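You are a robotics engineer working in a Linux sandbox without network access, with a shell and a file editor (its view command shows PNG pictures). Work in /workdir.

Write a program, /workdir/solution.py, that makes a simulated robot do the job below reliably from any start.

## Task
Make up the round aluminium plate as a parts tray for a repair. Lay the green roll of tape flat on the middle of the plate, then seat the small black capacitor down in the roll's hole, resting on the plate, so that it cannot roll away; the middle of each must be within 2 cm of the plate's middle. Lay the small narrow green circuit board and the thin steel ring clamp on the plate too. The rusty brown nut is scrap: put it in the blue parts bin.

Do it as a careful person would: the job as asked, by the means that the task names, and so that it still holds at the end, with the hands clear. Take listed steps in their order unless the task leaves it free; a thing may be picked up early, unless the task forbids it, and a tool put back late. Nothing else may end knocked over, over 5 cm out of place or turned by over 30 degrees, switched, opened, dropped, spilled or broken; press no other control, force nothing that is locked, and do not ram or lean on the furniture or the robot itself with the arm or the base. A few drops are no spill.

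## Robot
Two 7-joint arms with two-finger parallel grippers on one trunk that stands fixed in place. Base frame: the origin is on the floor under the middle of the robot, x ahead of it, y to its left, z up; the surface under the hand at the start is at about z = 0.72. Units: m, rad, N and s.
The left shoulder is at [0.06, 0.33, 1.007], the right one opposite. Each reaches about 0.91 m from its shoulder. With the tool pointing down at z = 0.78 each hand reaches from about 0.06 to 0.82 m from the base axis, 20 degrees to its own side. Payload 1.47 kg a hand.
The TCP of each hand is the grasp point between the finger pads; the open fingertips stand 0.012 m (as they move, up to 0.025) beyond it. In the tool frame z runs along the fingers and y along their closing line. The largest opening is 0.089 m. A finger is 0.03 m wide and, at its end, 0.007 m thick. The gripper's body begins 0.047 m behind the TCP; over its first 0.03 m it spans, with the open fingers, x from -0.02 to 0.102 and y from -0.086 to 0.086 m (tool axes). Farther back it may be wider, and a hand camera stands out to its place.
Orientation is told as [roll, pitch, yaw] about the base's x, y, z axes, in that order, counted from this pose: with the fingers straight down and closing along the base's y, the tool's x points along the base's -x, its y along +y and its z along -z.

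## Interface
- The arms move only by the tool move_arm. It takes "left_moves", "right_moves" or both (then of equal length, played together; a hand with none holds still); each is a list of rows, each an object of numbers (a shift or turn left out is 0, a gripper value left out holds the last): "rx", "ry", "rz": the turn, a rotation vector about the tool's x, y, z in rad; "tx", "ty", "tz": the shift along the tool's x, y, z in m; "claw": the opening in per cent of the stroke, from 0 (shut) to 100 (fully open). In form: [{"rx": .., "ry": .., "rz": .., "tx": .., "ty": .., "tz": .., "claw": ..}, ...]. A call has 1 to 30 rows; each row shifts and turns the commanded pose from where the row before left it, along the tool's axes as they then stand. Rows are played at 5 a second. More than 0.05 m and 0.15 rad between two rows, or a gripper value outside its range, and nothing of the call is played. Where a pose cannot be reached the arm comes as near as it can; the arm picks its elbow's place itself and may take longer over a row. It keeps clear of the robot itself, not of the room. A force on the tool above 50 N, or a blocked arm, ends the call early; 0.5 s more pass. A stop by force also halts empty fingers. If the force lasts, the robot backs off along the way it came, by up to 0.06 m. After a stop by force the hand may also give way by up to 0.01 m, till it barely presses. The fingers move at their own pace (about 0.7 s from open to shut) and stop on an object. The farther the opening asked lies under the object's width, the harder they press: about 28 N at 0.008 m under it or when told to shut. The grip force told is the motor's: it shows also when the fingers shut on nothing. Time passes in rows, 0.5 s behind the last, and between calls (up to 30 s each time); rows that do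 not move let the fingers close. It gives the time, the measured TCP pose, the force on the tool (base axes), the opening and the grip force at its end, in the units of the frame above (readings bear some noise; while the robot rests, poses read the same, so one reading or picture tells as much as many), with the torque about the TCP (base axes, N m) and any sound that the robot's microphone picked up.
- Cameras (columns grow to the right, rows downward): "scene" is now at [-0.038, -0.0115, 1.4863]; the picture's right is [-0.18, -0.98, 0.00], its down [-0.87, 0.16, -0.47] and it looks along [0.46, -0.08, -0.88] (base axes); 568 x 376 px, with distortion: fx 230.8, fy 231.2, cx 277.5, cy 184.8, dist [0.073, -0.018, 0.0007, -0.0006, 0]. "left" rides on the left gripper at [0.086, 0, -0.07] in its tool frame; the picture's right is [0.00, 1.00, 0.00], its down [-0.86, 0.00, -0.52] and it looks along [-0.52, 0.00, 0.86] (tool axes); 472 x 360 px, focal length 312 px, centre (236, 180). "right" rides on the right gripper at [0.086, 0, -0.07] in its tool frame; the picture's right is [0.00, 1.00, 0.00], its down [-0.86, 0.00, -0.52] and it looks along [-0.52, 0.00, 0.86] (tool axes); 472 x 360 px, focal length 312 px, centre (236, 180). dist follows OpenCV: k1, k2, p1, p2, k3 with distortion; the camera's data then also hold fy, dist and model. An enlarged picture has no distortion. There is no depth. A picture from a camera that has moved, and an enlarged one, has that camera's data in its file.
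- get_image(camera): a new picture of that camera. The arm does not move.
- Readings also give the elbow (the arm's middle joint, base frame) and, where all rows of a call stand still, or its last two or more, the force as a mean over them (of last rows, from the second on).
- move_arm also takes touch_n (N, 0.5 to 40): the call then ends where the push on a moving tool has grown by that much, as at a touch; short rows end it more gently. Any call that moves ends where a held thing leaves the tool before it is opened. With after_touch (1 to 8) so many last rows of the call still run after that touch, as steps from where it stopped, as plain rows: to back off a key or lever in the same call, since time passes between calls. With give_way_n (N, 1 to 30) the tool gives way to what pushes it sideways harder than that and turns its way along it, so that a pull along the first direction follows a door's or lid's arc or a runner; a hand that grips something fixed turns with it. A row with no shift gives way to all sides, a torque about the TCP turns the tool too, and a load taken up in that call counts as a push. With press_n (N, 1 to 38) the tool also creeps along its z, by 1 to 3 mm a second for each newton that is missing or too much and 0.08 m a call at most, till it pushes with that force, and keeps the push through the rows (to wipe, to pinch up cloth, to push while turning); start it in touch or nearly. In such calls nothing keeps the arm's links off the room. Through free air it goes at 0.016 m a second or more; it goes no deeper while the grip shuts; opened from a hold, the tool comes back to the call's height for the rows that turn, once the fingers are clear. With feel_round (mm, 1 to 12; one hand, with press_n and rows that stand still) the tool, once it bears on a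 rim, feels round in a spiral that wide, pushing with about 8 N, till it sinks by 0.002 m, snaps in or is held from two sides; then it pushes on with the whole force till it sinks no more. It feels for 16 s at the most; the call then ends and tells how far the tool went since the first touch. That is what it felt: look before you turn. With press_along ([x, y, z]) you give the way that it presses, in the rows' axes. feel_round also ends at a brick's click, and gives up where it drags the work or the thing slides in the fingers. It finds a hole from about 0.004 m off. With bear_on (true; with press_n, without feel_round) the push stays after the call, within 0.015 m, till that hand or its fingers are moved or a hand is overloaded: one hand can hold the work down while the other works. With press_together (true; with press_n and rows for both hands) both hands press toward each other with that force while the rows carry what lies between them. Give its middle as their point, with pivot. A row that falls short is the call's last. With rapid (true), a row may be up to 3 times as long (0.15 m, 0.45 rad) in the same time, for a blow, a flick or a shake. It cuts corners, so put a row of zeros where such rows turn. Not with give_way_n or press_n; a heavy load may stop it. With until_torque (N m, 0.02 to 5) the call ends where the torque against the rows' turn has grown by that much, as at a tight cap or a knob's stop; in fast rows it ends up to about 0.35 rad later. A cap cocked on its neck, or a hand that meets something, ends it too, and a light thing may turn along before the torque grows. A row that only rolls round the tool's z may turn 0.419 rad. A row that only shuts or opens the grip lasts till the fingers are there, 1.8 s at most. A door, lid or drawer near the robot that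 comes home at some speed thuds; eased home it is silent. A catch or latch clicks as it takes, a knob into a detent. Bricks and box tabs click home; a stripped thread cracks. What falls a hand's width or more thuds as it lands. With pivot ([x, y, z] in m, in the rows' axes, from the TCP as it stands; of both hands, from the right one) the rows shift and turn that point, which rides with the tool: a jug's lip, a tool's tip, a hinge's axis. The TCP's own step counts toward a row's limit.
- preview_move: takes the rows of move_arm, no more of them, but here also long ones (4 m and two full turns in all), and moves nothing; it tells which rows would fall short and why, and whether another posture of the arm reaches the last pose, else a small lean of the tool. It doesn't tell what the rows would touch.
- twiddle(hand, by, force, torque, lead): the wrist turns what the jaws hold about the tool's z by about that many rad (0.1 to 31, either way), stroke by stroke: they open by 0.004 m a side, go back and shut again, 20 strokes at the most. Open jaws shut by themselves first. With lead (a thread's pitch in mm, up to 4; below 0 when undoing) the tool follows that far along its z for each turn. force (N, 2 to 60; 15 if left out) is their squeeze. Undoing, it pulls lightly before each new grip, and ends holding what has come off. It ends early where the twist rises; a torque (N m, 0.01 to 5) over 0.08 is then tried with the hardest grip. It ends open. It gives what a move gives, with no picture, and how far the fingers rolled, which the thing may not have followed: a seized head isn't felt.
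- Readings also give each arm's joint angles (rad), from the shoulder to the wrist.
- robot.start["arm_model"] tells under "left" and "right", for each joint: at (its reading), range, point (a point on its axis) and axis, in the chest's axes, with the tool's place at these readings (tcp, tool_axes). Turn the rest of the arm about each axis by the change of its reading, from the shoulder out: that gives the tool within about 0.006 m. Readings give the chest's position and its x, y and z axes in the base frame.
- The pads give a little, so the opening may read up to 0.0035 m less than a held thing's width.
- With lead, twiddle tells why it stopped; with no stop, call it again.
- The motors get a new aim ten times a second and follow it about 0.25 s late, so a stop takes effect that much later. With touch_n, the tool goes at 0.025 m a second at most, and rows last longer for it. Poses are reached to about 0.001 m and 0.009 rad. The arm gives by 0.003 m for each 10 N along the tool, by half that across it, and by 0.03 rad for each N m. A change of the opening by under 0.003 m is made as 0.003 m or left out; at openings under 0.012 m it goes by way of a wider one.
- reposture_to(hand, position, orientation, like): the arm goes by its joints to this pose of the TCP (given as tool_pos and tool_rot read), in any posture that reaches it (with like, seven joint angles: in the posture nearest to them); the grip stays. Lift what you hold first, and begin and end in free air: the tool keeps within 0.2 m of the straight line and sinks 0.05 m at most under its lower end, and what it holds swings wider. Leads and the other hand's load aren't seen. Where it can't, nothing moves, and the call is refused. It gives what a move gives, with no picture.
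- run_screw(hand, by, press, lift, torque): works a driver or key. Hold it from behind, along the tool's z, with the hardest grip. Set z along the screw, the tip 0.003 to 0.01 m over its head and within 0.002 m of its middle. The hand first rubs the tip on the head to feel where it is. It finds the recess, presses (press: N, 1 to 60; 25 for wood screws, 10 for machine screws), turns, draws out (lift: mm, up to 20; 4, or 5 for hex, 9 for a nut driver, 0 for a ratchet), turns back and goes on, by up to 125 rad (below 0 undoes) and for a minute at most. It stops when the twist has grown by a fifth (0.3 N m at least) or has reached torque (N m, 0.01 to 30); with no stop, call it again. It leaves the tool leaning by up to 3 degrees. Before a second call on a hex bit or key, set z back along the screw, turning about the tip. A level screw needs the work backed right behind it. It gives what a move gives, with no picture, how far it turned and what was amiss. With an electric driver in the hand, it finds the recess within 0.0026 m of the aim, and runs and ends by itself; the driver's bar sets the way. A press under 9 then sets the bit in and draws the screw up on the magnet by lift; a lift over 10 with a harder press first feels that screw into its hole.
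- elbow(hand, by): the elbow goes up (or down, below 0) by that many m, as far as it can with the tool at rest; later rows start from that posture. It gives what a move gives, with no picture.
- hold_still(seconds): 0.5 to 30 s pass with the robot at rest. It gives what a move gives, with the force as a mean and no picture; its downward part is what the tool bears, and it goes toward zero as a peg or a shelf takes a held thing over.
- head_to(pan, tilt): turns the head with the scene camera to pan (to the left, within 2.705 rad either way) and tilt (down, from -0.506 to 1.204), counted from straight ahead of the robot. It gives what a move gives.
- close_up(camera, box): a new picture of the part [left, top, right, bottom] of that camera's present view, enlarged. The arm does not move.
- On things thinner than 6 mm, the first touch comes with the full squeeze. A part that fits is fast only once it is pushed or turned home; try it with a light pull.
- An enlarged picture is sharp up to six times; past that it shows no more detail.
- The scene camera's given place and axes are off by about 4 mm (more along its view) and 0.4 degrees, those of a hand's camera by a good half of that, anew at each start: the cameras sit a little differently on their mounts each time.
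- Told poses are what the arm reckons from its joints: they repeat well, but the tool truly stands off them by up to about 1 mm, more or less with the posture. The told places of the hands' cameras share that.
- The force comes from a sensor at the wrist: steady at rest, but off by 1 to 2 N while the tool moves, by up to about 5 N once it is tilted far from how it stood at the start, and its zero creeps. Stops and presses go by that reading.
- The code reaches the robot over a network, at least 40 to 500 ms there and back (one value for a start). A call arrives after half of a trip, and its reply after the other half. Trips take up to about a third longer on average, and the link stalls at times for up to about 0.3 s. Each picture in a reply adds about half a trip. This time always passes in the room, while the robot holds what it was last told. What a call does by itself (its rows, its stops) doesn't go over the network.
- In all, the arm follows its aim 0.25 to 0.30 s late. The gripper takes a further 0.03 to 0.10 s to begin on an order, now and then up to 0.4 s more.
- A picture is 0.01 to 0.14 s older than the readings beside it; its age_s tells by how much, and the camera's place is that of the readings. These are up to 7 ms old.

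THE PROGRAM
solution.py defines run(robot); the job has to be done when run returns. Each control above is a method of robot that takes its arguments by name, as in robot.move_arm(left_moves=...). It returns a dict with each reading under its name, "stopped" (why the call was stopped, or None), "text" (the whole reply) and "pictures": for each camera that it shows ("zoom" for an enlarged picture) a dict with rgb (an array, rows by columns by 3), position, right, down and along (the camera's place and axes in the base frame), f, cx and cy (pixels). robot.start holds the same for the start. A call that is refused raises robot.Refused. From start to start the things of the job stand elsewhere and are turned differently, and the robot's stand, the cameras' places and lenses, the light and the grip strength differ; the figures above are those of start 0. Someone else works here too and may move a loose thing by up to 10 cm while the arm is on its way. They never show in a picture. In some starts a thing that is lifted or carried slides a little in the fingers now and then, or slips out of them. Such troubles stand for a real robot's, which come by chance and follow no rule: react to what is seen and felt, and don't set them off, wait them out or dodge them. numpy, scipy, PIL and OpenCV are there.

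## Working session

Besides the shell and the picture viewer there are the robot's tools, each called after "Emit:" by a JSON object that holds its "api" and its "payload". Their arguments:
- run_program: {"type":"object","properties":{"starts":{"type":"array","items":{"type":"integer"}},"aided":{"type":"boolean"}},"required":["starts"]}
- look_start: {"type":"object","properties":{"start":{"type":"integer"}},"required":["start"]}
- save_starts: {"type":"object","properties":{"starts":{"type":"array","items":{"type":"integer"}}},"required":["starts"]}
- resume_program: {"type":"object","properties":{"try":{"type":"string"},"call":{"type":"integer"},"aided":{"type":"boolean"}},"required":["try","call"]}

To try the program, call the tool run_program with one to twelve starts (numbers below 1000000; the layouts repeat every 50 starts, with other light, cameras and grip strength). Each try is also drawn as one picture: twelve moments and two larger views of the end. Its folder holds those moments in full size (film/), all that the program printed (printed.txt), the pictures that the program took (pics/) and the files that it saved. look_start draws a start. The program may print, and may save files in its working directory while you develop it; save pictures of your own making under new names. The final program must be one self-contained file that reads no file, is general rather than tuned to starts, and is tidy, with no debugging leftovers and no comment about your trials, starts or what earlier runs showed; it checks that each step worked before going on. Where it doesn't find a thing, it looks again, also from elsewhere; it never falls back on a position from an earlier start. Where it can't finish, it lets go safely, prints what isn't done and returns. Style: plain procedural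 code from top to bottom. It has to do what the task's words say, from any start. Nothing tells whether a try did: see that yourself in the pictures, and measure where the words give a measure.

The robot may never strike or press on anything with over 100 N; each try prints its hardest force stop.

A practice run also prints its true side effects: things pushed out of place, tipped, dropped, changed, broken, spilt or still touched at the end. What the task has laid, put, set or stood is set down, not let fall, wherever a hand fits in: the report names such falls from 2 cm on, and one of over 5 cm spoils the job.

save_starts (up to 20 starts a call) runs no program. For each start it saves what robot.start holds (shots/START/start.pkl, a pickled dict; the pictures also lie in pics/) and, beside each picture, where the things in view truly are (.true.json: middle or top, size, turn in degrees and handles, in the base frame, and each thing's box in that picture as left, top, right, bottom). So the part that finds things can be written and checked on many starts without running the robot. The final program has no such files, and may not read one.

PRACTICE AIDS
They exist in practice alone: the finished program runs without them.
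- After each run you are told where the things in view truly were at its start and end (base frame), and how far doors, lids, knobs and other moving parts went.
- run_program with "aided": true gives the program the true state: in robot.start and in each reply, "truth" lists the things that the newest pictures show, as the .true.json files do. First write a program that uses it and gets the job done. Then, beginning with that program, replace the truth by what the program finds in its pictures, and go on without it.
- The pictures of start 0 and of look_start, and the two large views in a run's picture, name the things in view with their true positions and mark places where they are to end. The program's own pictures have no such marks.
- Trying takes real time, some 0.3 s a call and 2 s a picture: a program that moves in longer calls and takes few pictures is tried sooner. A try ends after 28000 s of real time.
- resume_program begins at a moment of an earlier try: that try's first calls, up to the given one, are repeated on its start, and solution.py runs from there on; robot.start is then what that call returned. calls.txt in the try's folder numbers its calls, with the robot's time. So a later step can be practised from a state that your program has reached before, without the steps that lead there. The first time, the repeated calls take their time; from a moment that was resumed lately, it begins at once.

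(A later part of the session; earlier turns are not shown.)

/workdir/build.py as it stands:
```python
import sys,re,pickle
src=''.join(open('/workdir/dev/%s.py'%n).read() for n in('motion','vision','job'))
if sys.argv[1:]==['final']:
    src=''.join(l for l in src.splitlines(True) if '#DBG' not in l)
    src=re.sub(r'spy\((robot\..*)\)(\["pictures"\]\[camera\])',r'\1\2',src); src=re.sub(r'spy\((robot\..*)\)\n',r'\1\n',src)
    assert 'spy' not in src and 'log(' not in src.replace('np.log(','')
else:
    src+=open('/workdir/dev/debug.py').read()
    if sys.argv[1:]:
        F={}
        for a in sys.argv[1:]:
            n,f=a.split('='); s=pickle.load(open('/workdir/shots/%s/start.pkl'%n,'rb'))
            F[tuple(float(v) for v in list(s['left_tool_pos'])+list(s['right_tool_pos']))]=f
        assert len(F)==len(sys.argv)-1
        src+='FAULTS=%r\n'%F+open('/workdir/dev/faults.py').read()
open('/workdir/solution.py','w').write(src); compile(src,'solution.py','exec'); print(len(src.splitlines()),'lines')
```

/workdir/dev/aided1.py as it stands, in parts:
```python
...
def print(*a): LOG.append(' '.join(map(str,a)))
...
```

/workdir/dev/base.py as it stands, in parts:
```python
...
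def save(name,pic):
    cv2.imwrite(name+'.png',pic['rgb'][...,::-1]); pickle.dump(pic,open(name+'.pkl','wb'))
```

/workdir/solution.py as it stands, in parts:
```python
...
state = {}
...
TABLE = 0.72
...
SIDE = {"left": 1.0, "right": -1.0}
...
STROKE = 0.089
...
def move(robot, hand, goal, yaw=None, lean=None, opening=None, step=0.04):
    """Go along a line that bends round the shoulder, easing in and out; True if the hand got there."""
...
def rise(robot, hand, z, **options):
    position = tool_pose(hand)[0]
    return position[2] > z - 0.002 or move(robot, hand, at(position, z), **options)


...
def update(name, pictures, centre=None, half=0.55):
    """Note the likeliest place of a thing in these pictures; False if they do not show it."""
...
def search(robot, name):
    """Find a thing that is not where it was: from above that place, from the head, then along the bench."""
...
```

View /tmp/m47.png

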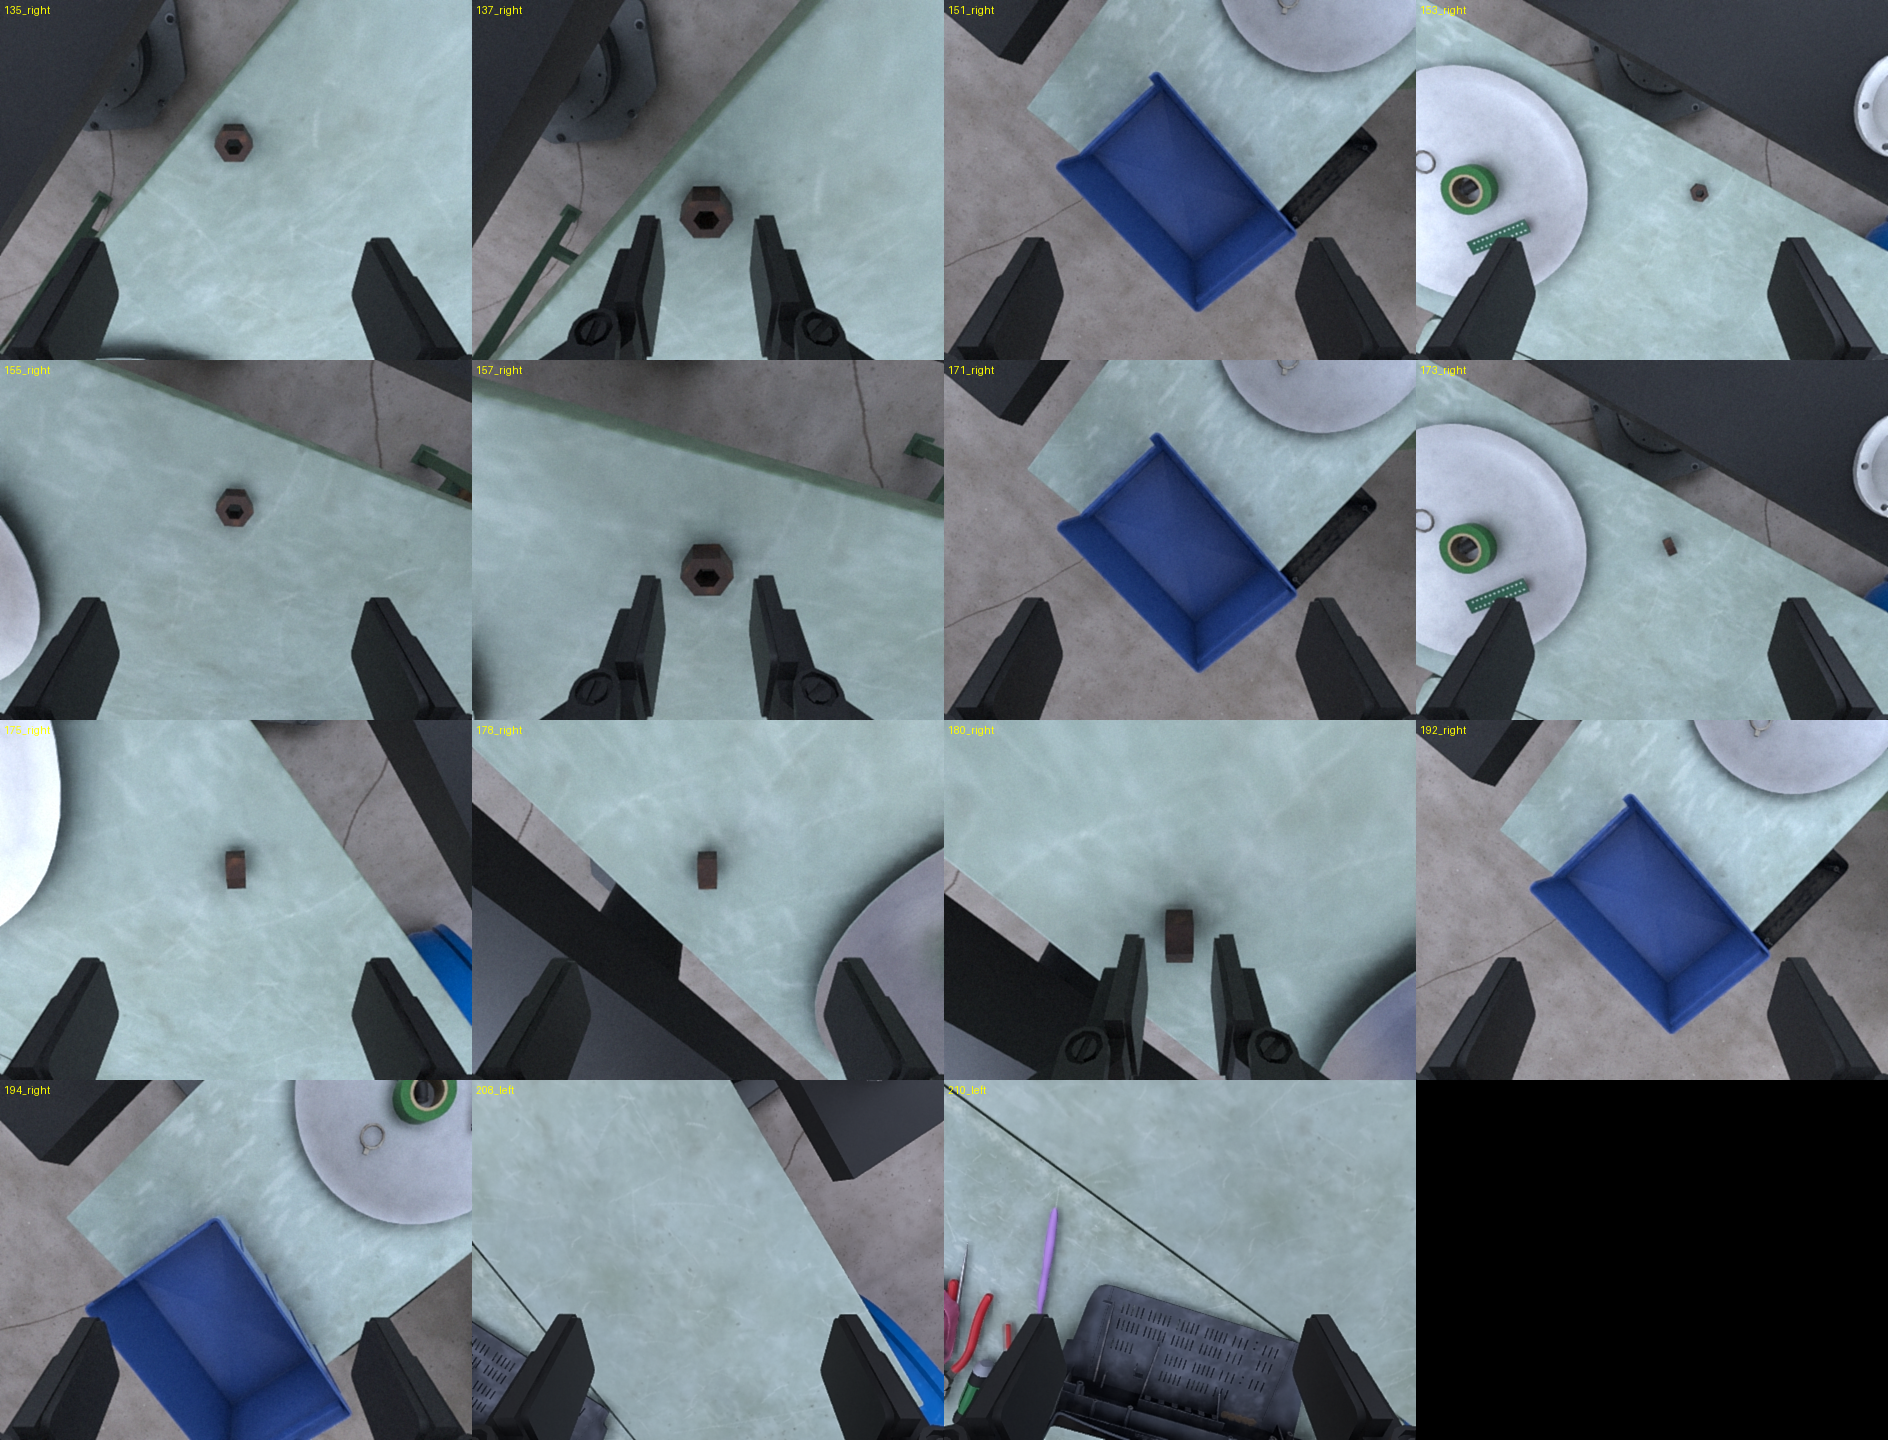

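```bash
cd /workdir && cat dev/debug.py && python3 build.py
```

```text
import pickle, traceback
LOG=[]; DATA=[]; TRUE={}; NOTES=[]
NAMES={'tape':'insulating tape','capacitor':'small black capacitor','board':'green circuit board','clamp':'steel neck clamp','nut':'rusty nut','plate':'aluminium plate','bin':'salvage bin'}
def log(*a): LOG.append(' '.join(map(str,a)).replace('np.float64','').replace('array',''))
def spy(r):
    for t in r.get('truth') or []:
        for k,n in NAMES.items():
            if t['name']==n:
                old=TRUE.get(k); TRUE[k]=t
                if old and apart(old['centre'],t['centre'])>0.004 and k not in state.get('touched',()): log('    (truth: %s moved %s -> %s tilt %s)'%(k,old['centre'],t['centre'],t['tilt']))
                if k!=state.get('hold',{}).get('name'): state.setdefault('touched',set()).discard(k)
    if 'hold' in state: state.setdefault('touched',set()).add(state['hold']['name'])
    return r
def keep(camera,pic): DATA.append(dict(camera=camera,at=len(LOG),pic={k:(v.astype(np.uint8) if k=='clear' else v) for k,v in pic.items()},truth=dict(TRUE),plate=state['things'].get('plate',{}).get('xy'),found=[]))
def note(name,pic,found):
    for d in DATA[::-1]:
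        if d['pic']['rgb'] is pic['rgb']: d['found'].append((name,[{k:v for k,v in f.items() if k!='view'} for f in found])); break
def err(name):
    if name not in TRUE: return ''
    t=state['things'][name]; e=t['xy']-TRUE[name]['centre'][:2]
    if name=='clamp': e=e+0.0033*unit(t['yaw'])
    return 'e%.1f'%(1000*np.linalg.norm(e))
_run=run
def run(robot):
    try: _run(robot)
    except Exception: log(traceback.format_exc()); print(traceback.format_exc())
    log('END',sorted(state['done']),'t=%.0f'%state['reading']['time_s'],{h:(round(float(m[0]),2),(m[1]*1000).round(1)) for h,m in state['mounts'].items()})
    pickle.dump(DATA,open('data.pkl','wb')); open('log.txt','w').write('\n'.join(LOG)+'\n')
1204 lines
```

Emit:
{"api": "run_program", "payload": {"starts": [47], "aided": true}}

```text
start 47: the program ran to its end; ended at 225 s after 122 calls; force stops 0; side effects: none; picture: runs/033_start47/film.png
truly, at the start (base frame, m): insulating tape middle [0.324, 0.18, 0.729], turned 13.0 degrees; aluminium plate middle [0.401, -0.085, 0.729], turned 179.0 degrees; small black capacitor middle [0.488, 0.143, 0.728], turned 107.0 degrees; green circuit board middle [0.746, -0.026, 0.723], turned -40.0 degrees; steel neck clamp middle [0.656, 0.061, 0.722], turned 102.0 degrees; rusty nut middle [0.245, 0.269, 0.726], turned -109.0 degrees; salvage bin middle [0.452, -0.434, 0.782], turned -97.0 degrees
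truly, at the end (base frame, m): insulating tape middle [0.4, -0.085, 0.731], turned 12.0 degrees; aluminium plate middle [0.401, -0.085, 0.729], turned 179.0 degrees; small black capacitor middle [0.399, -0.085, 0.73], turned 106.0 degrees; green circuit board middle [0.444, -0.031, 0.725], turned -39.0 degrees; steel neck clamp middle [0.401, -0.155, 0.724], turned 117.0 degrees; rusty nut middle [0.417, -0.428, 0.73], turned 53.0 degrees; salvage bin middle [0.452, -0.434, 0.783], turned -97.0 degrees
truly, parts that move: pliers handle turns from 0 (shut) to 32 (open) degrees: 0.1 at the start, 0.1 to 0.1 on the way, 0.1 at the end
```

```bash
cd /workdir && python3 - <<'E'
src=open('old/solution_final2.py').read()
src+='''

def run(robot):
    state.clear()
    state.update(reading=robot.start,things={},done=set(),out={"right"},frames={},mounts={h:(0.15,np.zeros(3)) for h in SIDE},vain=[],failed=[],dropped={})
    print(robot.start["text"][:900])
    def nut(r,tag):
        print(tag,[(t['centre'],t.get('tilt')) for t in r.get('truth') or [] if 'nut' in t['name']])
    nut(robot.start,'start')
    for c in("right","scene","left"): nut(robot.get_image(camera=c),c)
    rise(robot,"right",TABLE+0.22)
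    for pos,yaw,lean in [((0.42,-0.24,0.95),-1.57+0.0,0.0),((0.42,-0.24,0.95),-2.6,0.0),((0.42,-0.24,0.95),-0.4,0.0),((0.55,-0.3,0.95),-2.6,0.0),((0.55,-0.42,0.97),-3.1,0.0),((0.33,-0.42,0.97),-0.5,0.0)]:
        move(robot,"right",np.array(pos),yaw,lean,STROKE)
        nut(robot.get_image(camera="right"),(pos,yaw))
'''
open('solution.py','w').write(src)
E
```

```text
(no output)
```

Emit:
{"api": "resume_program", "payload": {"try": "032_start47", "call": 157, "aided": true}}

```text
start 47: the program ran to its end; ended at 304 s after 16 calls; force stops 0; side effects: none; picture: runs/034_start47/film.png
truly, at the start (base frame, m): insulating tape middle [0.324, 0.18, 0.729], turned 13.0 degrees; aluminium plate middle [0.401, -0.085, 0.729], turned 179.0 degrees; small black capacitor middle [0.488, 0.143, 0.728], turned 107.0 degrees; green circuit board middle [0.746, -0.026, 0.723], turned -40.0 degrees; steel neck clamp middle [0.656, 0.061, 0.722], turned 102.0 degrees; rusty nut middle [0.245, 0.269, 0.726], turned -109.0 degrees; salvage bin middle [0.452, -0.434, 0.782], turned -97.0 degrees
truly, at the end (base frame, m): insulating tape middle [0.401, -0.086, 0.731], turned 12.0 degrees; aluminium plate middle [0.401, -0.085, 0.729], turned 179.0 degrees; small black capacitor middle [0.398, -0.088, 0.73], turned 149.0 degrees; green circuit board middle [0.445, -0.03, 0.725], turned -40.0 degrees; steel neck clamp middle [0.401, -0.157, 0.724], turned 117.0 degrees; salvage bin middle [0.452, -0.434, 0.782], turned -97.0 degrees
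truly, parts that move: pliers handle turns from 0 (shut) to 32 (open) degrees: 0.1 at the start, 0.1 to 0.1 on the way, 0.1 at the end
time_s: 278.5
left_tool_pos: [0.4201, 0.4801, 1.1401]
left_tool_rot: [-0.003, -0.003, 0.997]
left_ft_force: [0.4, -0.1, -0.2]
left_torque: [0.03, 0.06, -0.01]
left_gripper_width: 0.0884
left_grasp_force: 0.1
left_joint angles: [-0.361, -0.272, -0.028, 1.826, -0.007, 1.585, -2.532]
left_elbow: [0.0329, 0.3209, 1.3031]
right_tool_pos: [0.4052, -0.3753, 0.8986]
right_tool_rot: [-0.002, -0.002, 3.012]
right_ft_force: [0.1, -0.1, -0.3]
right_torque: [0.0, 0.01, -0.01]
right_gripper_width: 0.0036
right_grasp_force: 0.1
right_joint angles: [0.494, -0.387, -0.609, 2.566, -0.274, 0.918, 0.218]
right_elbow: [0.012, -0.3899, 1.2948]
right joints allow a turn about the tool's z of: [3.142, -3.84]
chest position: [-0.0001, -0.0, 1.007]
chest axes: [[1.0, -0.0001, 0.0], [0.0001, 1.0, 0.0], [0.0, 0.0, 1.0]]
head pan, tilt: [0.15, 1.0]
heard: thud
stopped in row 8 (right hand): the held thing left the t
start [([0.646, -0.36, 0.675], 90)]
right [([0.731, -0.371, 0.289], 90)]
scene []
left []
((0.42, -0.24, 0.95), -1.57) []
((0.42, -0.24, 0.95), -2.6) []
((0.42, -0.24, 0.95), -0.4) []
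((0.55, -0.3, 0.95), -2.6) []
((0.55, -0.42, 0.97), -3.1) [([0.531, -0.216, 0.014], 90)]
((0.33, -0.42, 0.97), -0.5) []
```

```bash
cd /workdir && cp old/solution_final2.py solution.py && python3 - <<'E'
import glob,re,os,numpy as np
n=0;ev=[]
for r in sorted(glob.glob('runs/0*')):
    f=r+'/log.txt'
    if not os.path.exists(f): continue
    if 'FAULTS=' in open(r+'/solution.py').read(): continue
    L=open(f).read().splitlines(); n+=1
    for i,l in enumerate(L):
        m=re.search(r'LOST (\w+) \[([^\]]*)\](.*)',l)
        if m and 'left the' in m.group(3):
            p=[float(v) for v in m.group(2).split()]
            ev.append((r[5:],m.group(1),np.round(p,3).tolist(),m.group(3)[:32],L[-1][:60]))
print(n,'runs',len(ev),'slips')
from collections import Counter
print(Counter(e[1] for e in ev))
for e in ev:
    if e[1]=='nut': print(e)
E
```

```text
66 runs 25 slips
Counter({'nut': 15, 'capacitor': 4, 'tape': 3, 'board': 3})
('010_start15', 'nut', [0.409, 0.175, 0.779], ' stopped in row 5 (right hand): ', "END ['board', 'capacitor', 'clamp', 'nut', 'tape'] t=233 {'l")
('011_start75', 'nut', [0.717, 0.224, 0.78], ' stopped in row 5 (left hand): t', "END ['board', 'capacitor', 'clamp', 'nut', 'tape'] t=281 {'l")
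('022_start50', 'nut', [0.428, 0.224, 0.779], ' stopped in row 6 (left hand): t', "END ['board', 'capacitor', 'clamp', 'nut', 'tape'] t=285 {'l")
('022_start51', 'nut', [0.421, -0.339, 0.886], ' stopped in row 4 (right hand): ', "END ['board', 'capacitor', 'clamp', 'nut', 'tape'] t=292 {'l")
('022_start56', 'nut', [0.329, -0.139, 0.896], ' stopped in row 6 (right hand): ', "END ['board', 'capacitor', 'clamp', 'nut', 'tape'] t=282 {'l")
('022_start58', 'nut', [0.309, -0.327, 0.842], ' stopped in row 15 (right hand):', "END ['board', 'capacitor', 'clamp', 'nut', 'tape'] t=204 {'l")
('022_start59', 'nut', [0.378, 0.185, 0.777], ' stopped in row 5 (right hand): ', "END ['board', 'capacitor', 'clamp', 'nut', 'tape'] t=293 {'l")
('027_start51', 'nut', [0.409, 0.172, 0.779], ' stopped in row 8 (left hand): t', "END ['board', 'capacitor', 'clamp', 'nut', 'tape'] t=275 {'l")
('027_start58', 'nut', [0.309, 0.311, 0.777], ' stopped in row 5 (right hand): ', "END ['board', 'capacitor', 'clamp', 'nut', 'tape'] t=225 {'l")
('027_start63', 'nut', [0.328, -0.361, 0.848], ' stopped in row 13 (right hand):', "END ['board', 'capacitor', 'clamp', 'nut', 'tape'] t=205 {'l")
('027_start64', 'nut', [0.415, 0.117, 0.781], ' stopped in row 9 (right hand): ', "END ['board', 'capacitor', 'clamp', 'nut', 'tape'] t=271 {'l")
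('027_start69', 'nut', [0.553, -0.182, 0.897], ' stopped in row 8 (right hand): ', "END ['board', 'capacitor', 'clamp', 'nut', 'tape'] t=290 {'l")
('027_start81', 'nut', [0.459, 0.177, 0.78], ' stopped in row 13 (left hand): ', "END ['board', 'capacitor', 'clamp', 'nut', 'tape'] t=269 {'l")
('027_start83', 'nut', [0.451, 0.25, 0.779], ' stopped in row 5 (right hand): ', "END ['board', 'capacitor', 'clamp', 'nut', 'tape'] t=292 {'l")
('027_start83', 'nut', [0.414, 0.225, 0.781], ' stopped in row 4 (left hand): t', "END ['board', 'capacitor', 'clamp', 'nut', 'tape'] t=292 {'l")
```

```bash
cd /workdir && python3 build.py final && cmp solution.py old/solution_final2.py && cmp solution.py runs/032_start48/solution.py && echo same
```

```text
1142 lines
same
```

Emit:
{"api": "run_program", "payload": {"starts": [84,86,88,90,92,94,95,97,98,99,107,122]}}

```text
start 84: the program ran to its end; ended at 287 s after 133 calls; force stops 0; side effects: none; picture: runs/035_start84/film.png
truly, at the start (base frame, m): insulating tape middle [0.319, 0.428, 0.729], turned -11.0 degrees; aluminium plate middle [0.41, -0.02, 0.729], turned -90.0 degrees; small black capacitor middle [0.231, 0.195, 0.728], turned -166.0 degrees; green circuit board middle [0.651, 0.156, 0.723], turned -89.0 degrees; steel neck clamp middle [0.343, 0.305, 0.722], turned 68.0 degrees; rusty nut middle [0.28, 0.362, 0.726], turned -138.0 degrees; salvage bin middle [0.354, -0.337, 0.782], turned 129.0 degrees
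truly, at the end (base frame, m): insulating tape middle [0.411, -0.018, 0.731], turned -10.0 degrees; aluminium plate middle [0.41, -0.02, 0.729], turned -90.0 degrees; small black capacitor middle [0.411, -0.018, 0.73], turned -166.0 degrees; green circuit board middle [0.479, -0.017, 0.725], turned -89.0 degrees; steel neck clamp middle [0.354, -0.063, 0.724], turned 68.0 degrees; rusty nut middle [0.326, -0.359, 0.73], turned 99.0 degrees; salvage bin middle [0.354, -0.337, 0.783], turned 129.0 degrees
truly, parts that move: pliers handle turns from 0 (shut) to 32 (open) degrees: 0.1 at the start, 0.1 to 0.1 on the way, 0.1 at the end

start 86: the program ran to its end; ended at 245 s after 142 calls; force stops 0; side effects: none; picture: runs/035_start86/film.png
truly, at the start (base frame, m): insulating tape middle [0.418, 0.334, 0.729], turned 27.0 degrees; aluminium plate middle [0.373, -0.025, 0.729], turned -17.0 degrees; small black capacitor middle [0.253, 0.222, 0.728], turned -50.0 degrees; green circuit board middle [0.631, 0.008, 0.723], turned -142.0 degrees; steel neck clamp middle [0.524, 0.337, 0.722], turned -99.0 degrees; rusty nut middle [0.381, 0.455, 0.726], turned 153.0 degrees; salvage bin middle [0.324, -0.335, 0.782], turned 87.0 degrees
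truly, at the end (base frame, m): insulating tape middle [0.372, -0.025, 0.731], turned 27.0 degrees; aluminium plate middle [0.373, -0.025, 0.729], turned -17.0 degrees; small black capacitor middle [0.371, -0.025, 0.73], turned -51.0 degrees; green circuit board middle [0.331, 0.031, 0.725], turned -142.0 degrees; steel neck clamp middle [0.416, 0.033, 0.724], turned -99.0 degrees; rusty nut middle [0.289, -0.332, 0.73], turned -63.0 degrees; salvage bin middle [0.324, -0.335, 0.783], turned 87.0 degrees
truly, parts that move: pliers handle turns from 0 (shut) to 32 (open) degrees: 0.1 at the start, 0.1 to 0.1 on the way, 0.1 at the end

start 88: the program ran to its end; ended at 232 s after 133 calls; force stops 0; side effects: none; picture: runs/035_start88/film.png
truly, at the start (base frame, m): insulating tape middle [0.523, 0.38, 0.729], turned 12.0 degrees; aluminium plate middle [0.46, 0.03, 0.729], turned -90.0 degrees; small black capacitor middle [0.611, 0.277, 0.728], turned -89.0 degrees; green circuit board middle [0.707, 0.175, 0.723], turned -138.0 degrees; steel neck clamp middle [0.392, 0.308, 0.722], turned -142.0 degrees; rusty nut middle [0.437, 0.427, 0.726], turned 164.0 degrees; salvage bin middle [0.459, -0.286, 0.782], turned 33.0 degrees
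truly, at the end (base frame, m): insulating tape middle [0.462, 0.03, 0.731], turned 12.0 degrees; aluminium plate middle [0.46, 0.03, 0.729], turned -90.0 degrees; small black capacitor middle [0.463, 0.031, 0.73], turned -88.0 degrees; green circuit board middle [0.416, 0.082, 0.725], turned -138.0 degrees; steel neck clamp middle [0.529, 0.05, 0.724], turned -142.0 degrees; rusty nut middle [0.479, -0.316, 0.73], turned 123.0 degrees; salvage bin middle [0.459, -0.286, 0.783], turned 33.0 degrees
truly, parts that move: pliers handle turns from 0 (shut) to 32 (open) degrees: 0.1 at the start, 0.1 to 0.1 on the way, 0.1 at the end

start 90: the program ran to its end; ended at 235 s after 134 calls; force stops 0; side effects: none; picture: runs/035_start90/film.png
truly, at the start (base frame, m): insulating tape middle [0.265, 0.374, 0.729], turned -67.0 degrees; aluminium plate middle [0.388, 0.064, 0.729], turned 102.0 degrees; small black capacitor middle [0.37, 0.4, 0.728], turned 161.0 degrees; green circuit board middle [0.656, 0.168, 0.723], turned -16.0 degrees; steel neck clamp middle [0.654, 0.052, 0.722], turned 156.0 degrees; rusty nut middle [0.499, 0.431, 0.726], turned -68.0 degrees; salvage bin middle [0.501, -0.303, 0.782], turned 133.0 degrees
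truly, at the end (base frame, m): insulating tape middle [0.387, 0.062, 0.731], turned -67.0 degrees; aluminium plate middle [0.388, 0.064, 0.729], turned 102.0 degrees; small black capacitor middle [0.387, 0.062, 0.73], turned 160.0 degrees; green circuit board middle [0.406, 0.134, 0.725], turned -15.0 degrees; steel neck clamp middle [0.432, 0.01, 0.724], turned 156.0 degrees; rusty nut middle [0.474, -0.326, 0.73], turned 163.0 degrees; salvage bin middle [0.501, -0.303, 0.783], turned 133.0 degrees
truly, parts that move: pliers handle turns from 0 (shut) to 32 (open) degrees: 0.1 at the start, 0.1 to 0.1 on the way, 0.1 at the end

start 92: the program ran to its end; ended at 427 s after 257 calls; force stops 0; side effects: none; picture: runs/035_start92/film.png
truly, at the start (base frame, m): insulating tape middle [0.47, 0.333, 0.729], turned 3.0 degrees; aluminium plate middle [0.384, 0.029, 0.729], turned -101.0 degrees; small black capacitor middle [0.362, 0.422, 0.728], turned -164.0 degrees; green circuit board middle [0.609, 0.159, 0.723], turned 70.0 degrees; steel neck clamp middle [0.431, 0.239, 0.722], turned 146.0 degrees; rusty nut middle [0.436, 0.493, 0.726], turned 106.0 degrees; salvage bin middle [0.499, -0.291, 0.782], turned 69.0 degrees
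truly, at the end (base frame, m): insulating tape middle [0.383, 0.03, 0.731], turned 3.0 degrees; aluminium plate middle [0.384, 0.029, 0.729], turned -101.0 degrees; small black capacitor middle [0.383, 0.029, 0.73], turned -164.0 degrees; steel neck clamp middle [0.321, 0.019, 0.724], turned 150.0 degrees; rusty nut middle [0.474, -0.279, 0.737], turned -20.0 degrees; salvage bin middle [0.499, -0.291, 0.783], turned 69.0 degrees
truly, parts that move: pliers handle turns from 0 (shut) to 32 (open) degrees: 0.1 at the start, 0.1 to 0.1 on the way, 0.1 at the end; television channel up key slides from 0 (shut) to 2 (open) mm: -0 at the start, -0 to -0 on the way, -0 at the end; television channel down key slides from 0 (shut) to 2 (open) mm: -0 at the start, -0 to -0 on the way, -0 at the end; television volume up key slides from 0 (shut) to 2 (open) mm: -0 at the start, -0 to -0 on the way, -0 at the end; television volume down key slides from 0 (shut) to 2 (open) mm: -0 at the start, -0 to -0 on the way, -0 at the end; television menu key slides from 0 (shut) to 2 (open) mm: -0 at the start, -0 to -0 on the way, -0 at the end
Not done: the circuit board is not on the plate

start 94: the program ran to its end; ended at 265 s after 143 calls; force stops 0; side effects: none; picture: runs/035_start94/film.png
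truly, at the start (base frame, m): insulating tape middle [0.323, 0.326, 0.729], turned 7.0 degrees; aluminium plate middle [0.41, -0.02, 0.729], turned -90.0 degrees; small black capacitor middle [0.533, 0.412, 0.728], turned -77.0 degrees; green circuit board middle [0.668, 0.012, 0.723], turned -180.0 degrees; steel neck clamp middle [0.478, 0.374, 0.722], turned -156.0 degrees; rusty nut middle [0.512, 0.284, 0.726], turned -144.0 degrees; salvage bin middle [0.452, -0.348, 0.782], turned 105.0 degrees
truly, at the end (base frame, m): insulating tape middle [0.408, -0.018, 0.731], turned 7.0 degrees; aluminium plate middle [0.41, -0.02, 0.729], turned -90.0 degrees; small black capacitor middle [0.408, -0.016, 0.73], turned -77.0 degrees; green circuit board middle [0.486, 0.036, 0.729], turned 158.0 degrees; steel neck clamp middle [0.35, -0.046, 0.724], turned -159.0 degrees; rusty nut middle [0.418, -0.355, 0.73], turned 75.0 degrees; salvage bin middle [0.452, -0.348, 0.783], turned 105.0 degrees
truly, parts that move: pliers handle turns from 0 (shut) to 32 (open) degrees: 0.1 at the start, 0.1 to 0.1 on the way, 0.1 at the end

start 95: the program ran to its end; ended at 264 s after 143 calls; force stops 0; side effects: none; picture: runs/035_start95/film.png
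truly, at the start (base frame, m): insulating tape middle [0.274, 0.201, 0.729], turned 133.0 degrees; aluminium plate middle [0.41, -0.07, 0.729], turned -90.0 degrees; small black capacitor middle [0.466, 0.147, 0.728], turned -136.0 degrees; green circuit board middle [0.692, 0.021, 0.723], turned 141.0 degrees; steel neck clamp middle [0.428, 0.209, 0.722], turned 73.0 degrees; rusty nut middle [0.425, 0.351, 0.726], turned 120.0 degrees; salvage bin middle [0.493, -0.412, 0.782], turned -80.0 degrees
truly, at the end (base frame, m): insulating tape middle [0.409, -0.072, 0.731], turned 133.0 degrees; aluminium plate middle [0.41, -0.07, 0.729], turned -90.0 degrees; small black capacitor middle [0.41, -0.071, 0.73], turned -38.0 degrees; green circuit board middle [0.455, -0.016, 0.725], turned 141.0 degrees; steel neck clamp middle [0.351, -0.106, 0.724], turned 59.0 degrees; rusty nut middle [0.457, -0.418, 0.73], turned -50.0 degrees; salvage bin middle [0.493, -0.412, 0.783], turned -80.0 degrees
truly, parts that move: pliers handle turns from 0 (shut) to 32 (open) degrees: 0.1 at the start, 0.1 to 0.1 on the way, 0.1 at the end

start 97: the program ran to its end; ended at 211 s after 132 calls; force stops 0; side effects: none; picture: runs/035_start97/film.png
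truly, at the start (base frame, m): insulating tape middle [0.324, 0.18, 0.729], turned 13.0 degrees; aluminium plate middle [0.401, -0.085, 0.729], turned 179.0 degrees; small black capacitor middle [0.488, 0.143, 0.728], turned 107.0 degrees; green circuit board middle [0.746, -0.026, 0.723], turned -40.0 degrees; steel neck clamp middle [0.656, 0.061, 0.722], turned 102.0 degrees; rusty nut middle [0.245, 0.269, 0.726], turned -109.0 degrees; salvage bin middle [0.452, -0.434, 0.782], turned -97.0 degrees
truly, at the end (base frame, m): insulating tape middle [0.403, -0.086, 0.731], turned 12.0 degrees; aluminium plate middle [0.401, -0.085, 0.729], turned 179.0 degrees; small black capacitor middle [0.403, -0.086, 0.73], turned 107.0 degrees; green circuit board middle [0.444, -0.03, 0.725], turned -39.0 degrees; steel neck clamp middle [0.411, -0.155, 0.724], turned 133.0 degrees; rusty nut middle [0.395, -0.318, 0.726], turned 61.0 degrees; salvage bin middle [0.452, -0.434, 0.782], turned -97.0 degrees
truly, parts that move: pliers handle turns from 0 (shut) to 32 (open) degrees: 0.1 at the start, 0.1 to 0.1 on the way, 0.1 at the end
Not done: the nut is not in the bin

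start 98: the program ran to its end; ended at 235 s after 143 calls; force stops 0; side effects: none; picture: runs/035_start98/film.png
truly, at the start (base frame, m): insulating tape middle [0.407, 0.324, 0.729], turned 23.0 degrees; aluminium plate middle [0.41, -0.02, 0.729], turned -90.0 degrees; small black capacitor middle [0.494, 0.284, 0.728], turned 132.0 degrees; green circuit board middle [0.722, 0.031, 0.723], turned 137.0 degrees; steel neck clamp middle [0.451, 0.405, 0.722], turned 44.0 degrees; rusty nut middle [0.332, 0.43, 0.726], turned 156.0 degrees; salvage bin middle [0.354, -0.333, 0.782], turned -33.0 degrees
truly, at the end (base frame, m): insulating tape middle [0.411, -0.019, 0.731], turned 23.0 degrees; aluminium plate middle [0.41, -0.02, 0.729], turned -90.0 degrees; small black capacitor middle [0.415, -0.022, 0.73], turned 138.0 degrees; green circuit board middle [0.455, 0.031, 0.725], turned 137.0 degrees; steel neck clamp middle [0.348, -0.057, 0.724], turned 43.0 degrees; rusty nut middle [0.334, -0.362, 0.73], turned -2.0 degrees; salvage bin middle [0.354, -0.333, 0.783], turned -33.0 degrees
truly, parts that move: pliers handle turns from 0 (shut) to 32 (open) degrees: 0.1 at the start, 0.1 to 0.1 on the way, 0.1 at the end

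start 99: the program ran to its end; ended at 220 s after 139 calls; force stops 0; side effects: none; picture: runs/035_start99/film.png
truly, at the start (base frame, m): insulating tape middle [0.355, 0.394, 0.729], turned -52.0 degrees; aluminium plate middle [0.41, -0.02, 0.729], turned -90.0 degrees; small black capacitor middle [0.266, 0.196, 0.728], turned -118.0 degrees; green circuit board middle [0.716, 0.059, 0.723], turned 176.0 degrees; steel neck clamp middle [0.439, 0.19, 0.722], turned 165.0 degrees; rusty nut middle [0.569, 0.229, 0.726], turned 33.0 degrees; salvage bin middle [0.502, -0.327, 0.782], turned -136.0 degrees
truly, at the end (base frame, m): insulating tape middle [0.41, -0.019, 0.731], turned -51.0 degrees; aluminium plate middle [0.41, -0.02, 0.729], turned -90.0 degrees; small black capacitor middle [0.411, -0.019, 0.73], turned -118.0 degrees; green circuit board middle [0.405, -0.09, 0.725], turned 177.0 degrees; steel neck clamp middle [0.483, -0.021, 0.724], turned 165.0 degrees; rusty nut middle [0.526, -0.351, 0.73], turned -47.0 degrees; salvage bin middle [0.502, -0.327, 0.783], turned -136.0 degrees
truly, parts that move: pliers handle turns from 0 (shut) to 32 (open) degrees: 0.1 at the start, 0.1 to 0.1 on the way, 0.1 at the end

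start 107: the program ran to its end; ended at 276 s after 141 calls; force stops 0; side effects: none; picture: runs/035_start107/film.png
truly, at the start (base frame, m): insulating tape middle [0.316, 0.352, 0.729], turned 33.0 degrees; aluminium plate middle [0.46, 0.03, 0.729], turned -90.0 degrees; small black capacitor middle [0.594, 0.35, 0.728], turned -67.0 degrees; green circuit board middle [0.691, 0.234, 0.723], turned 28.0 degrees; steel neck clamp middle [0.443, 0.336, 0.722], turned 141.0 degrees; rusty nut middle [0.404, 0.456, 0.726], turned 178.0 degrees; salvage bin middle [0.558, -0.28, 0.782], turned 92.0 degrees
truly, at the end (base frame, m): insulating tape middle [0.459, 0.032, 0.731], turned 32.0 degrees; aluminium plate middle [0.46, 0.03, 0.729], turned -90.0 degrees; small black capacitor middle [0.459, 0.031, 0.73], turned -68.0 degrees; green circuit board middle [0.427, 0.091, 0.725], turned 28.0 degrees; steel neck clamp middle [0.518, -0.013, 0.724], turned 170.0 degrees; rusty nut middle [0.523, -0.28, 0.73], turned 3.0 degrees; salvage bin middle [0.558, -0.28, 0.783], turned 92.0 degrees
truly, parts that move: pliers handle turns from 0 (shut) to 32 (open) degrees: 0.1 at the start, 0.1 to 0.1 on the way, 0.1 at the end

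start 122: the program ran to its end; ended at 309 s after 179 calls; force stops 0; side effects: none; picture: runs/035_start122/film.png
truly, at the start (base frame, m): insulating tape middle [0.251, 0.221, 0.729], turned -143.0 degrees; aluminium plate middle [0.393, -0.132, 0.729], turned 88.0 degrees; small black capacitor middle [0.393, 0.266, 0.728], turned 118.0 degrees; green circuit board middle [0.725, -0.025, 0.723], turned 40.0 degrees; steel neck clamp middle [0.64, 0.121, 0.722], turned -169.0 degrees; rusty nut middle [0.495, 0.235, 0.726], turned 64.0 degrees; salvage bin middle [0.314, -0.391, 0.782], turned 100.0 degrees
truly, at the end (base frame, m): insulating tape middle [0.393, -0.134, 0.731], turned -150.0 degrees; aluminium plate middle [0.393, -0.132, 0.729], turned 88.0 degrees; small black capacitor middle [0.393, -0.134, 0.73], turned 118.0 degrees; green circuit board middle [0.435, -0.187, 0.725], turned 40.0 degrees; steel neck clamp middle [0.329, -0.131, 0.724], turned -170.0 degrees; rusty nut middle [0.279, -0.398, 0.73], turned -110.0 degrees; salvage bin middle [0.314, -0.391, 0.783], turned 100.0 degrees
truly, parts that move: pliers handle turns from 0 (shut) to 32 (open) degrees: 0.1 at the start, 0.1 to 0.1 on the way, 0.1 at the end
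```

```bash
cd /workdir
ls runs/035_start92/pics | grep -v json | tr '\n' ' '; echo; awk '{printf "%s:%s:%s ", $1,$2,substr($4,1,4)}' runs/035_start92/calls.txt | cut -c1-3000; echo; echo; ls runs/035_start97/pics | grep -v json | tr '\n' ' '; echo; awk '$1>95{printf "%s:%s:%s ", $1,$2,substr($4,1,4)}' runs/035_start97/calls.txt
```

```text
000_left.png 000_right.png 000_scene.png 007_scene.png 008_zoom.png 009_zoom.png 010_zoom.png 011_zoom.png 012_zoom.png 013_zoom.png 014_zoom.png 015_zoom.png 018_right.png 021_right.png 022_zoom.png 026_left.png 028_left.png 036_zoom.png 044_left.png 045_zoom.png 048_left.png 050_left.png 058_left.png 067_left.png 068_zoom.png 070_left.png 073_left.png 080_zoom.png 089_left.png 090_zoom.png 092_left.png 094_left.png 101_zoom.png 109_left.png 110_zoom.png 113_left.png 115_left.png 121_zoom.png 133_right.png 135_right.png 149_right.png 151_right.png 153_scene.png 154_zoom.png 155_zoom.png 156_zoom.png 157_zoom.png 158_zoom.png 159_zoom.png 160_zoom.png 161_zoom.png 165_right.png 167_right.png 180_right.png 183_right.png 185_right.png 187_right.png 195_zoom.png 196_right.png 205_right.png 207_right.png 208_zoom.png 212_left.png 215_left.png 217_scene.png 218_zoom.png 219_zoom.png 220_zoom.png 221_zoom.png 222_zoom.png 223_zoom.png 224_zoom.png 225_zoom.png 227_left.png 229_left.png 231_left.png 234_left.png 237_right.png 239_right.png 241_right.png 242_zoom.png 245_scene.png 246_zoom.png 247_zoom.png 248_zoom.png 249_zoom.png 250_zoom.png 251_zoom.png 252_zoom.png 253_zoom.png 255_left.png 257_left.png 259_left.png 262_left.png 265_right.png 267_right.png 269_scene.png 270_zoom.png 271_zoom.png 272_zoom.png 273_zoom.png 274_zoom.png 275_zoom.png 276_zoom.png 277_zoom.png 279_left.png 281_left.png 283_left.png 286_left.png 289_right.png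 291_right.png 
1:3.2:move 2:5.7:move 3:12.7:repo 4:13.8:head 5:13.9:get_ 6:14.1:clos 7:14.6:clos 8:14.7:clos 9:14.9:clos 10:15.0:clos 11:15.2:clos 12:15.3:clos 13:30.4:clos 14:32.5:move 15:32.6:get_ 16:36.0:move 17:36.1:get_ 18:36.4:clos 19:41.0:move 20:43.7:move 21:43.8:get_ 22:45.1:move 23:45.2:get_ 24:48.3:move 25:49.1:move 26:50.9:move 27:52.6:move 28:55.6:move 29:55.7:clos 30:59.1:move 31:60.4:move 32:61.8:move 33:62.9:move 34:63.9:move 35:65.7:move 36:65.8:get_ 37:66.0:clos 38:70.7:move 39:70.8:get_ 40:72.3:move 41:72.4:get_ 42:75.4:move 43:76.2:move 44:78.0:move 45:79.6:move 46:84.5:move 47:84.6:get_ 48:87.5:move 49:88.6:move 50:90.0:move 51:90.8:move 52:91.9:move 53:95.9:move 54:96.0:get_ 55:96.2:clos 56:100.1:move 57:100.2:get_ 58:101.7:move 59:101.8:get_ 60:104.7:move 61:105.6:move 62:106.6:move 63:108.2:move 64:110.7:move 65:110.8:clos 66:114.3:move 67:115.3:move 68:116.8:move 69:118.1:move 70:119.1:move 71:122.2:move 72:122.2:get_ 73:122.4:clos 74:126.1:move 75:126.2:get_ 76:127.4:move 77:127.5:get_ 78:130.8:move 79:131.7:move 80:132.9:move 81:134.6:move 82:137.2:move 83:137.3:clos 84:140.7:move 85:141.8:move 86:143.2:move 87:144.2:move 88:145.3:move 89:146.9:move 90:147.0:get_ 91:147.3:clos 92:151.8:move 93:151.9:get_ 94:153.2:move 95:153.3:get_ 96:156.6:move 97:157.4:move 98:158.7:move 99:160.3:move 100:160.4:clos 101:163.3:move 102:167.0:move 103:168.0:move 104:169.5:move 105:170.6:move 106:172.1:move 107:174.9:move 108:180.7:move 109:182.1:move 110:182.2:get_ 111:183.7:move 112:183.8:get_ 113:187.2:move 114:188.2:move 115:189.2:move 116:191.0:move 117:192.9:move 118:194.0:move 119:195.4:move 120:196.3:move 121:197.3:move 122:198.3:move 123:201.2:move 124:201.3:get_ 125:204.3:move 126:204.4:get_ 127:209.0:move 128:209.1:get_ 129:209.2:clos 130:209.4:clos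 131:209.6:clos 132:209.7:clos 133:209.9:clos 134:210.0:clos 135:210.2:clos 136:214.9:clos 137:219.2:move 138:220.6:move 139:220.7:get_ 140:223.1:move 141:223.2:get_ 142:226.4:move 143:227.2:move 144:228.5:move 145:230.1:move 146:232.5:move 147:233.8:move 148:235.4:move 149:236.2:move 150:237.2:move 151:238.3:move 152:243.5:move 153:243.6:get_ 154:246.5:move 155:246.6:get_ 156:251.9:move 157:252.0:get_ 158:254.7:move 159:254.8:get_ 160:258.5:move 161:259.4:move 162:260.4:move 163:262.0:move 164:263.6:move 165:266.7:move 166:266.8:clos 167:267.2:get_ 168:274.0:move 169:277.1:move 170:278.1:move 171:279.5:move 172:281.2:move 173:282.0:move 174:287.7:move 175:287.8:get_ 176:290.7:move 177:290.8:get_ 178:291.0:clos 179:295.8:move 180:299.7:move 181:299.8:get_ 182:301.6:move 183:304.7:move 184:304.8:get_ 185:309.5:move 186:309.6:get_ 187:309.8:clos 188:309.9:clos 189:310.1:clos 190:310.2:clos 191:310.4:clos 192:310.5:clos 193:310.7:clos 194:317.1:clos 195:318.9:move 196:319.0:get_ 197:322.2:move 198:322.3:get_ 199:325.5:move 200:325.6:get_ 201:330.8:move 202:330.9:get_ 203:336.8:move 204:340.0:move 205:340.1:get_ 206:343.6:move 207:343.7:get_ 208:347.4:move 209:347.5:get_ 210:347.7:clos 211:352.4:move 


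000_left.png 000_right.png 000_scene.png 008_scene.png 009_zoom.png 010_zoom.png 011_zoom.png 012_zoom.png 013_zoom.png 014_zoom.png 015_zoom.png 016_zoom.png 019_right.png 021_right.png 022_zoom.png 027_left.png 029_left.png 037_zoom.png 045_left.png 046_zoom.png 049_left.png 051_left.png 059_left.png 067_left.png 068_zoom.png 071_left.png 073_left.png 081_zoom.png 090_left.png 091_zoom.png 093_left.png 096_left.png 103_zoom.png 112_left.png 113_zoom.png 118_right.png 120_right.png 135_right.png 137_right.png 139_right.png 141_right.png 143_right.png 145_right.png 148_right.png 150_right.png 152_right.png 154_right.png 157_right.png 158_zoom.png 
96:159.0:get_ 97:161.4:move 98:161.7:get_ 99:164.5:move 100:165.6:move 101:166.6:move 102:168.3:move 103:174.6:move 104:176.0:move 105:178.2:move 106:179.3:move 107:180.7:move 108:181.6:move 109:186.3:move 110:186.4:get_ 111:188.2:move 112:188.3:get_ 113:190.3:move 114:190.4:get_ 115:192.2:move 116:192.3:get_ 117:194.1:move 118:194.2:get_ 119:196.1:move 120:196.2:get_ 121:197.9:move 122:198.1:get_ 123:199.8:move 124:199.9:get_ 125:201.6:move 126:201.7:get_ 127:203.4:move 128:203.6:get_ 129:206.6:move 130:206.7:get_ 131:206.9:clos 132:211.2:move 
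```

View /workdir/runs/035_start92/film.png

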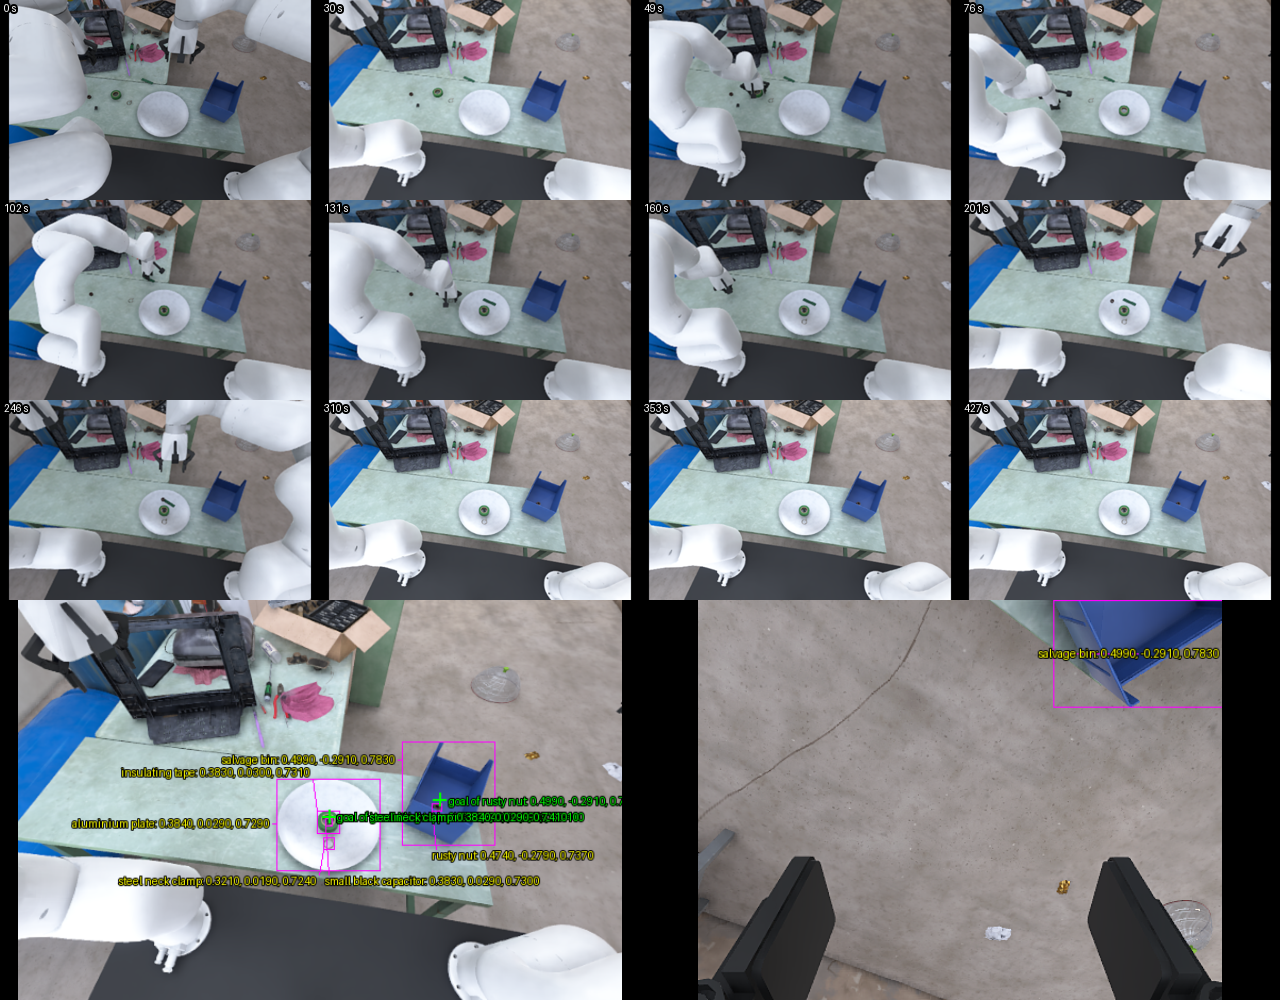

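```bash
cd /workdir && cat > dev/mont.py <<'E'
import sys,json
from PIL import Image, ImageDraw
run=sys.argv[1]; names=sys.argv[2:]
W,H=472,360; C=4 if len(names)>6 else 3
im=Image.new('RGB',(W*C,H*((len(names)+C-1)//C)))
for i,n in enumerate(names):
    p=Image.open(f'/workdir/runs/{run}/pics/{n}.png').convert('RGB').resize((W,H))
    ImageDraw.Draw(p).text((4,4),n,fill=(255,255,0)); im.paste(p,(i%C*W,i//C*H))
im.save('/tmp/m.png')
E
python3 dev/mont.py 035_start92 151_right 165_right 167_right 183_right 185_right 187_right 196_right 205_right
```

```text
(no output)
```

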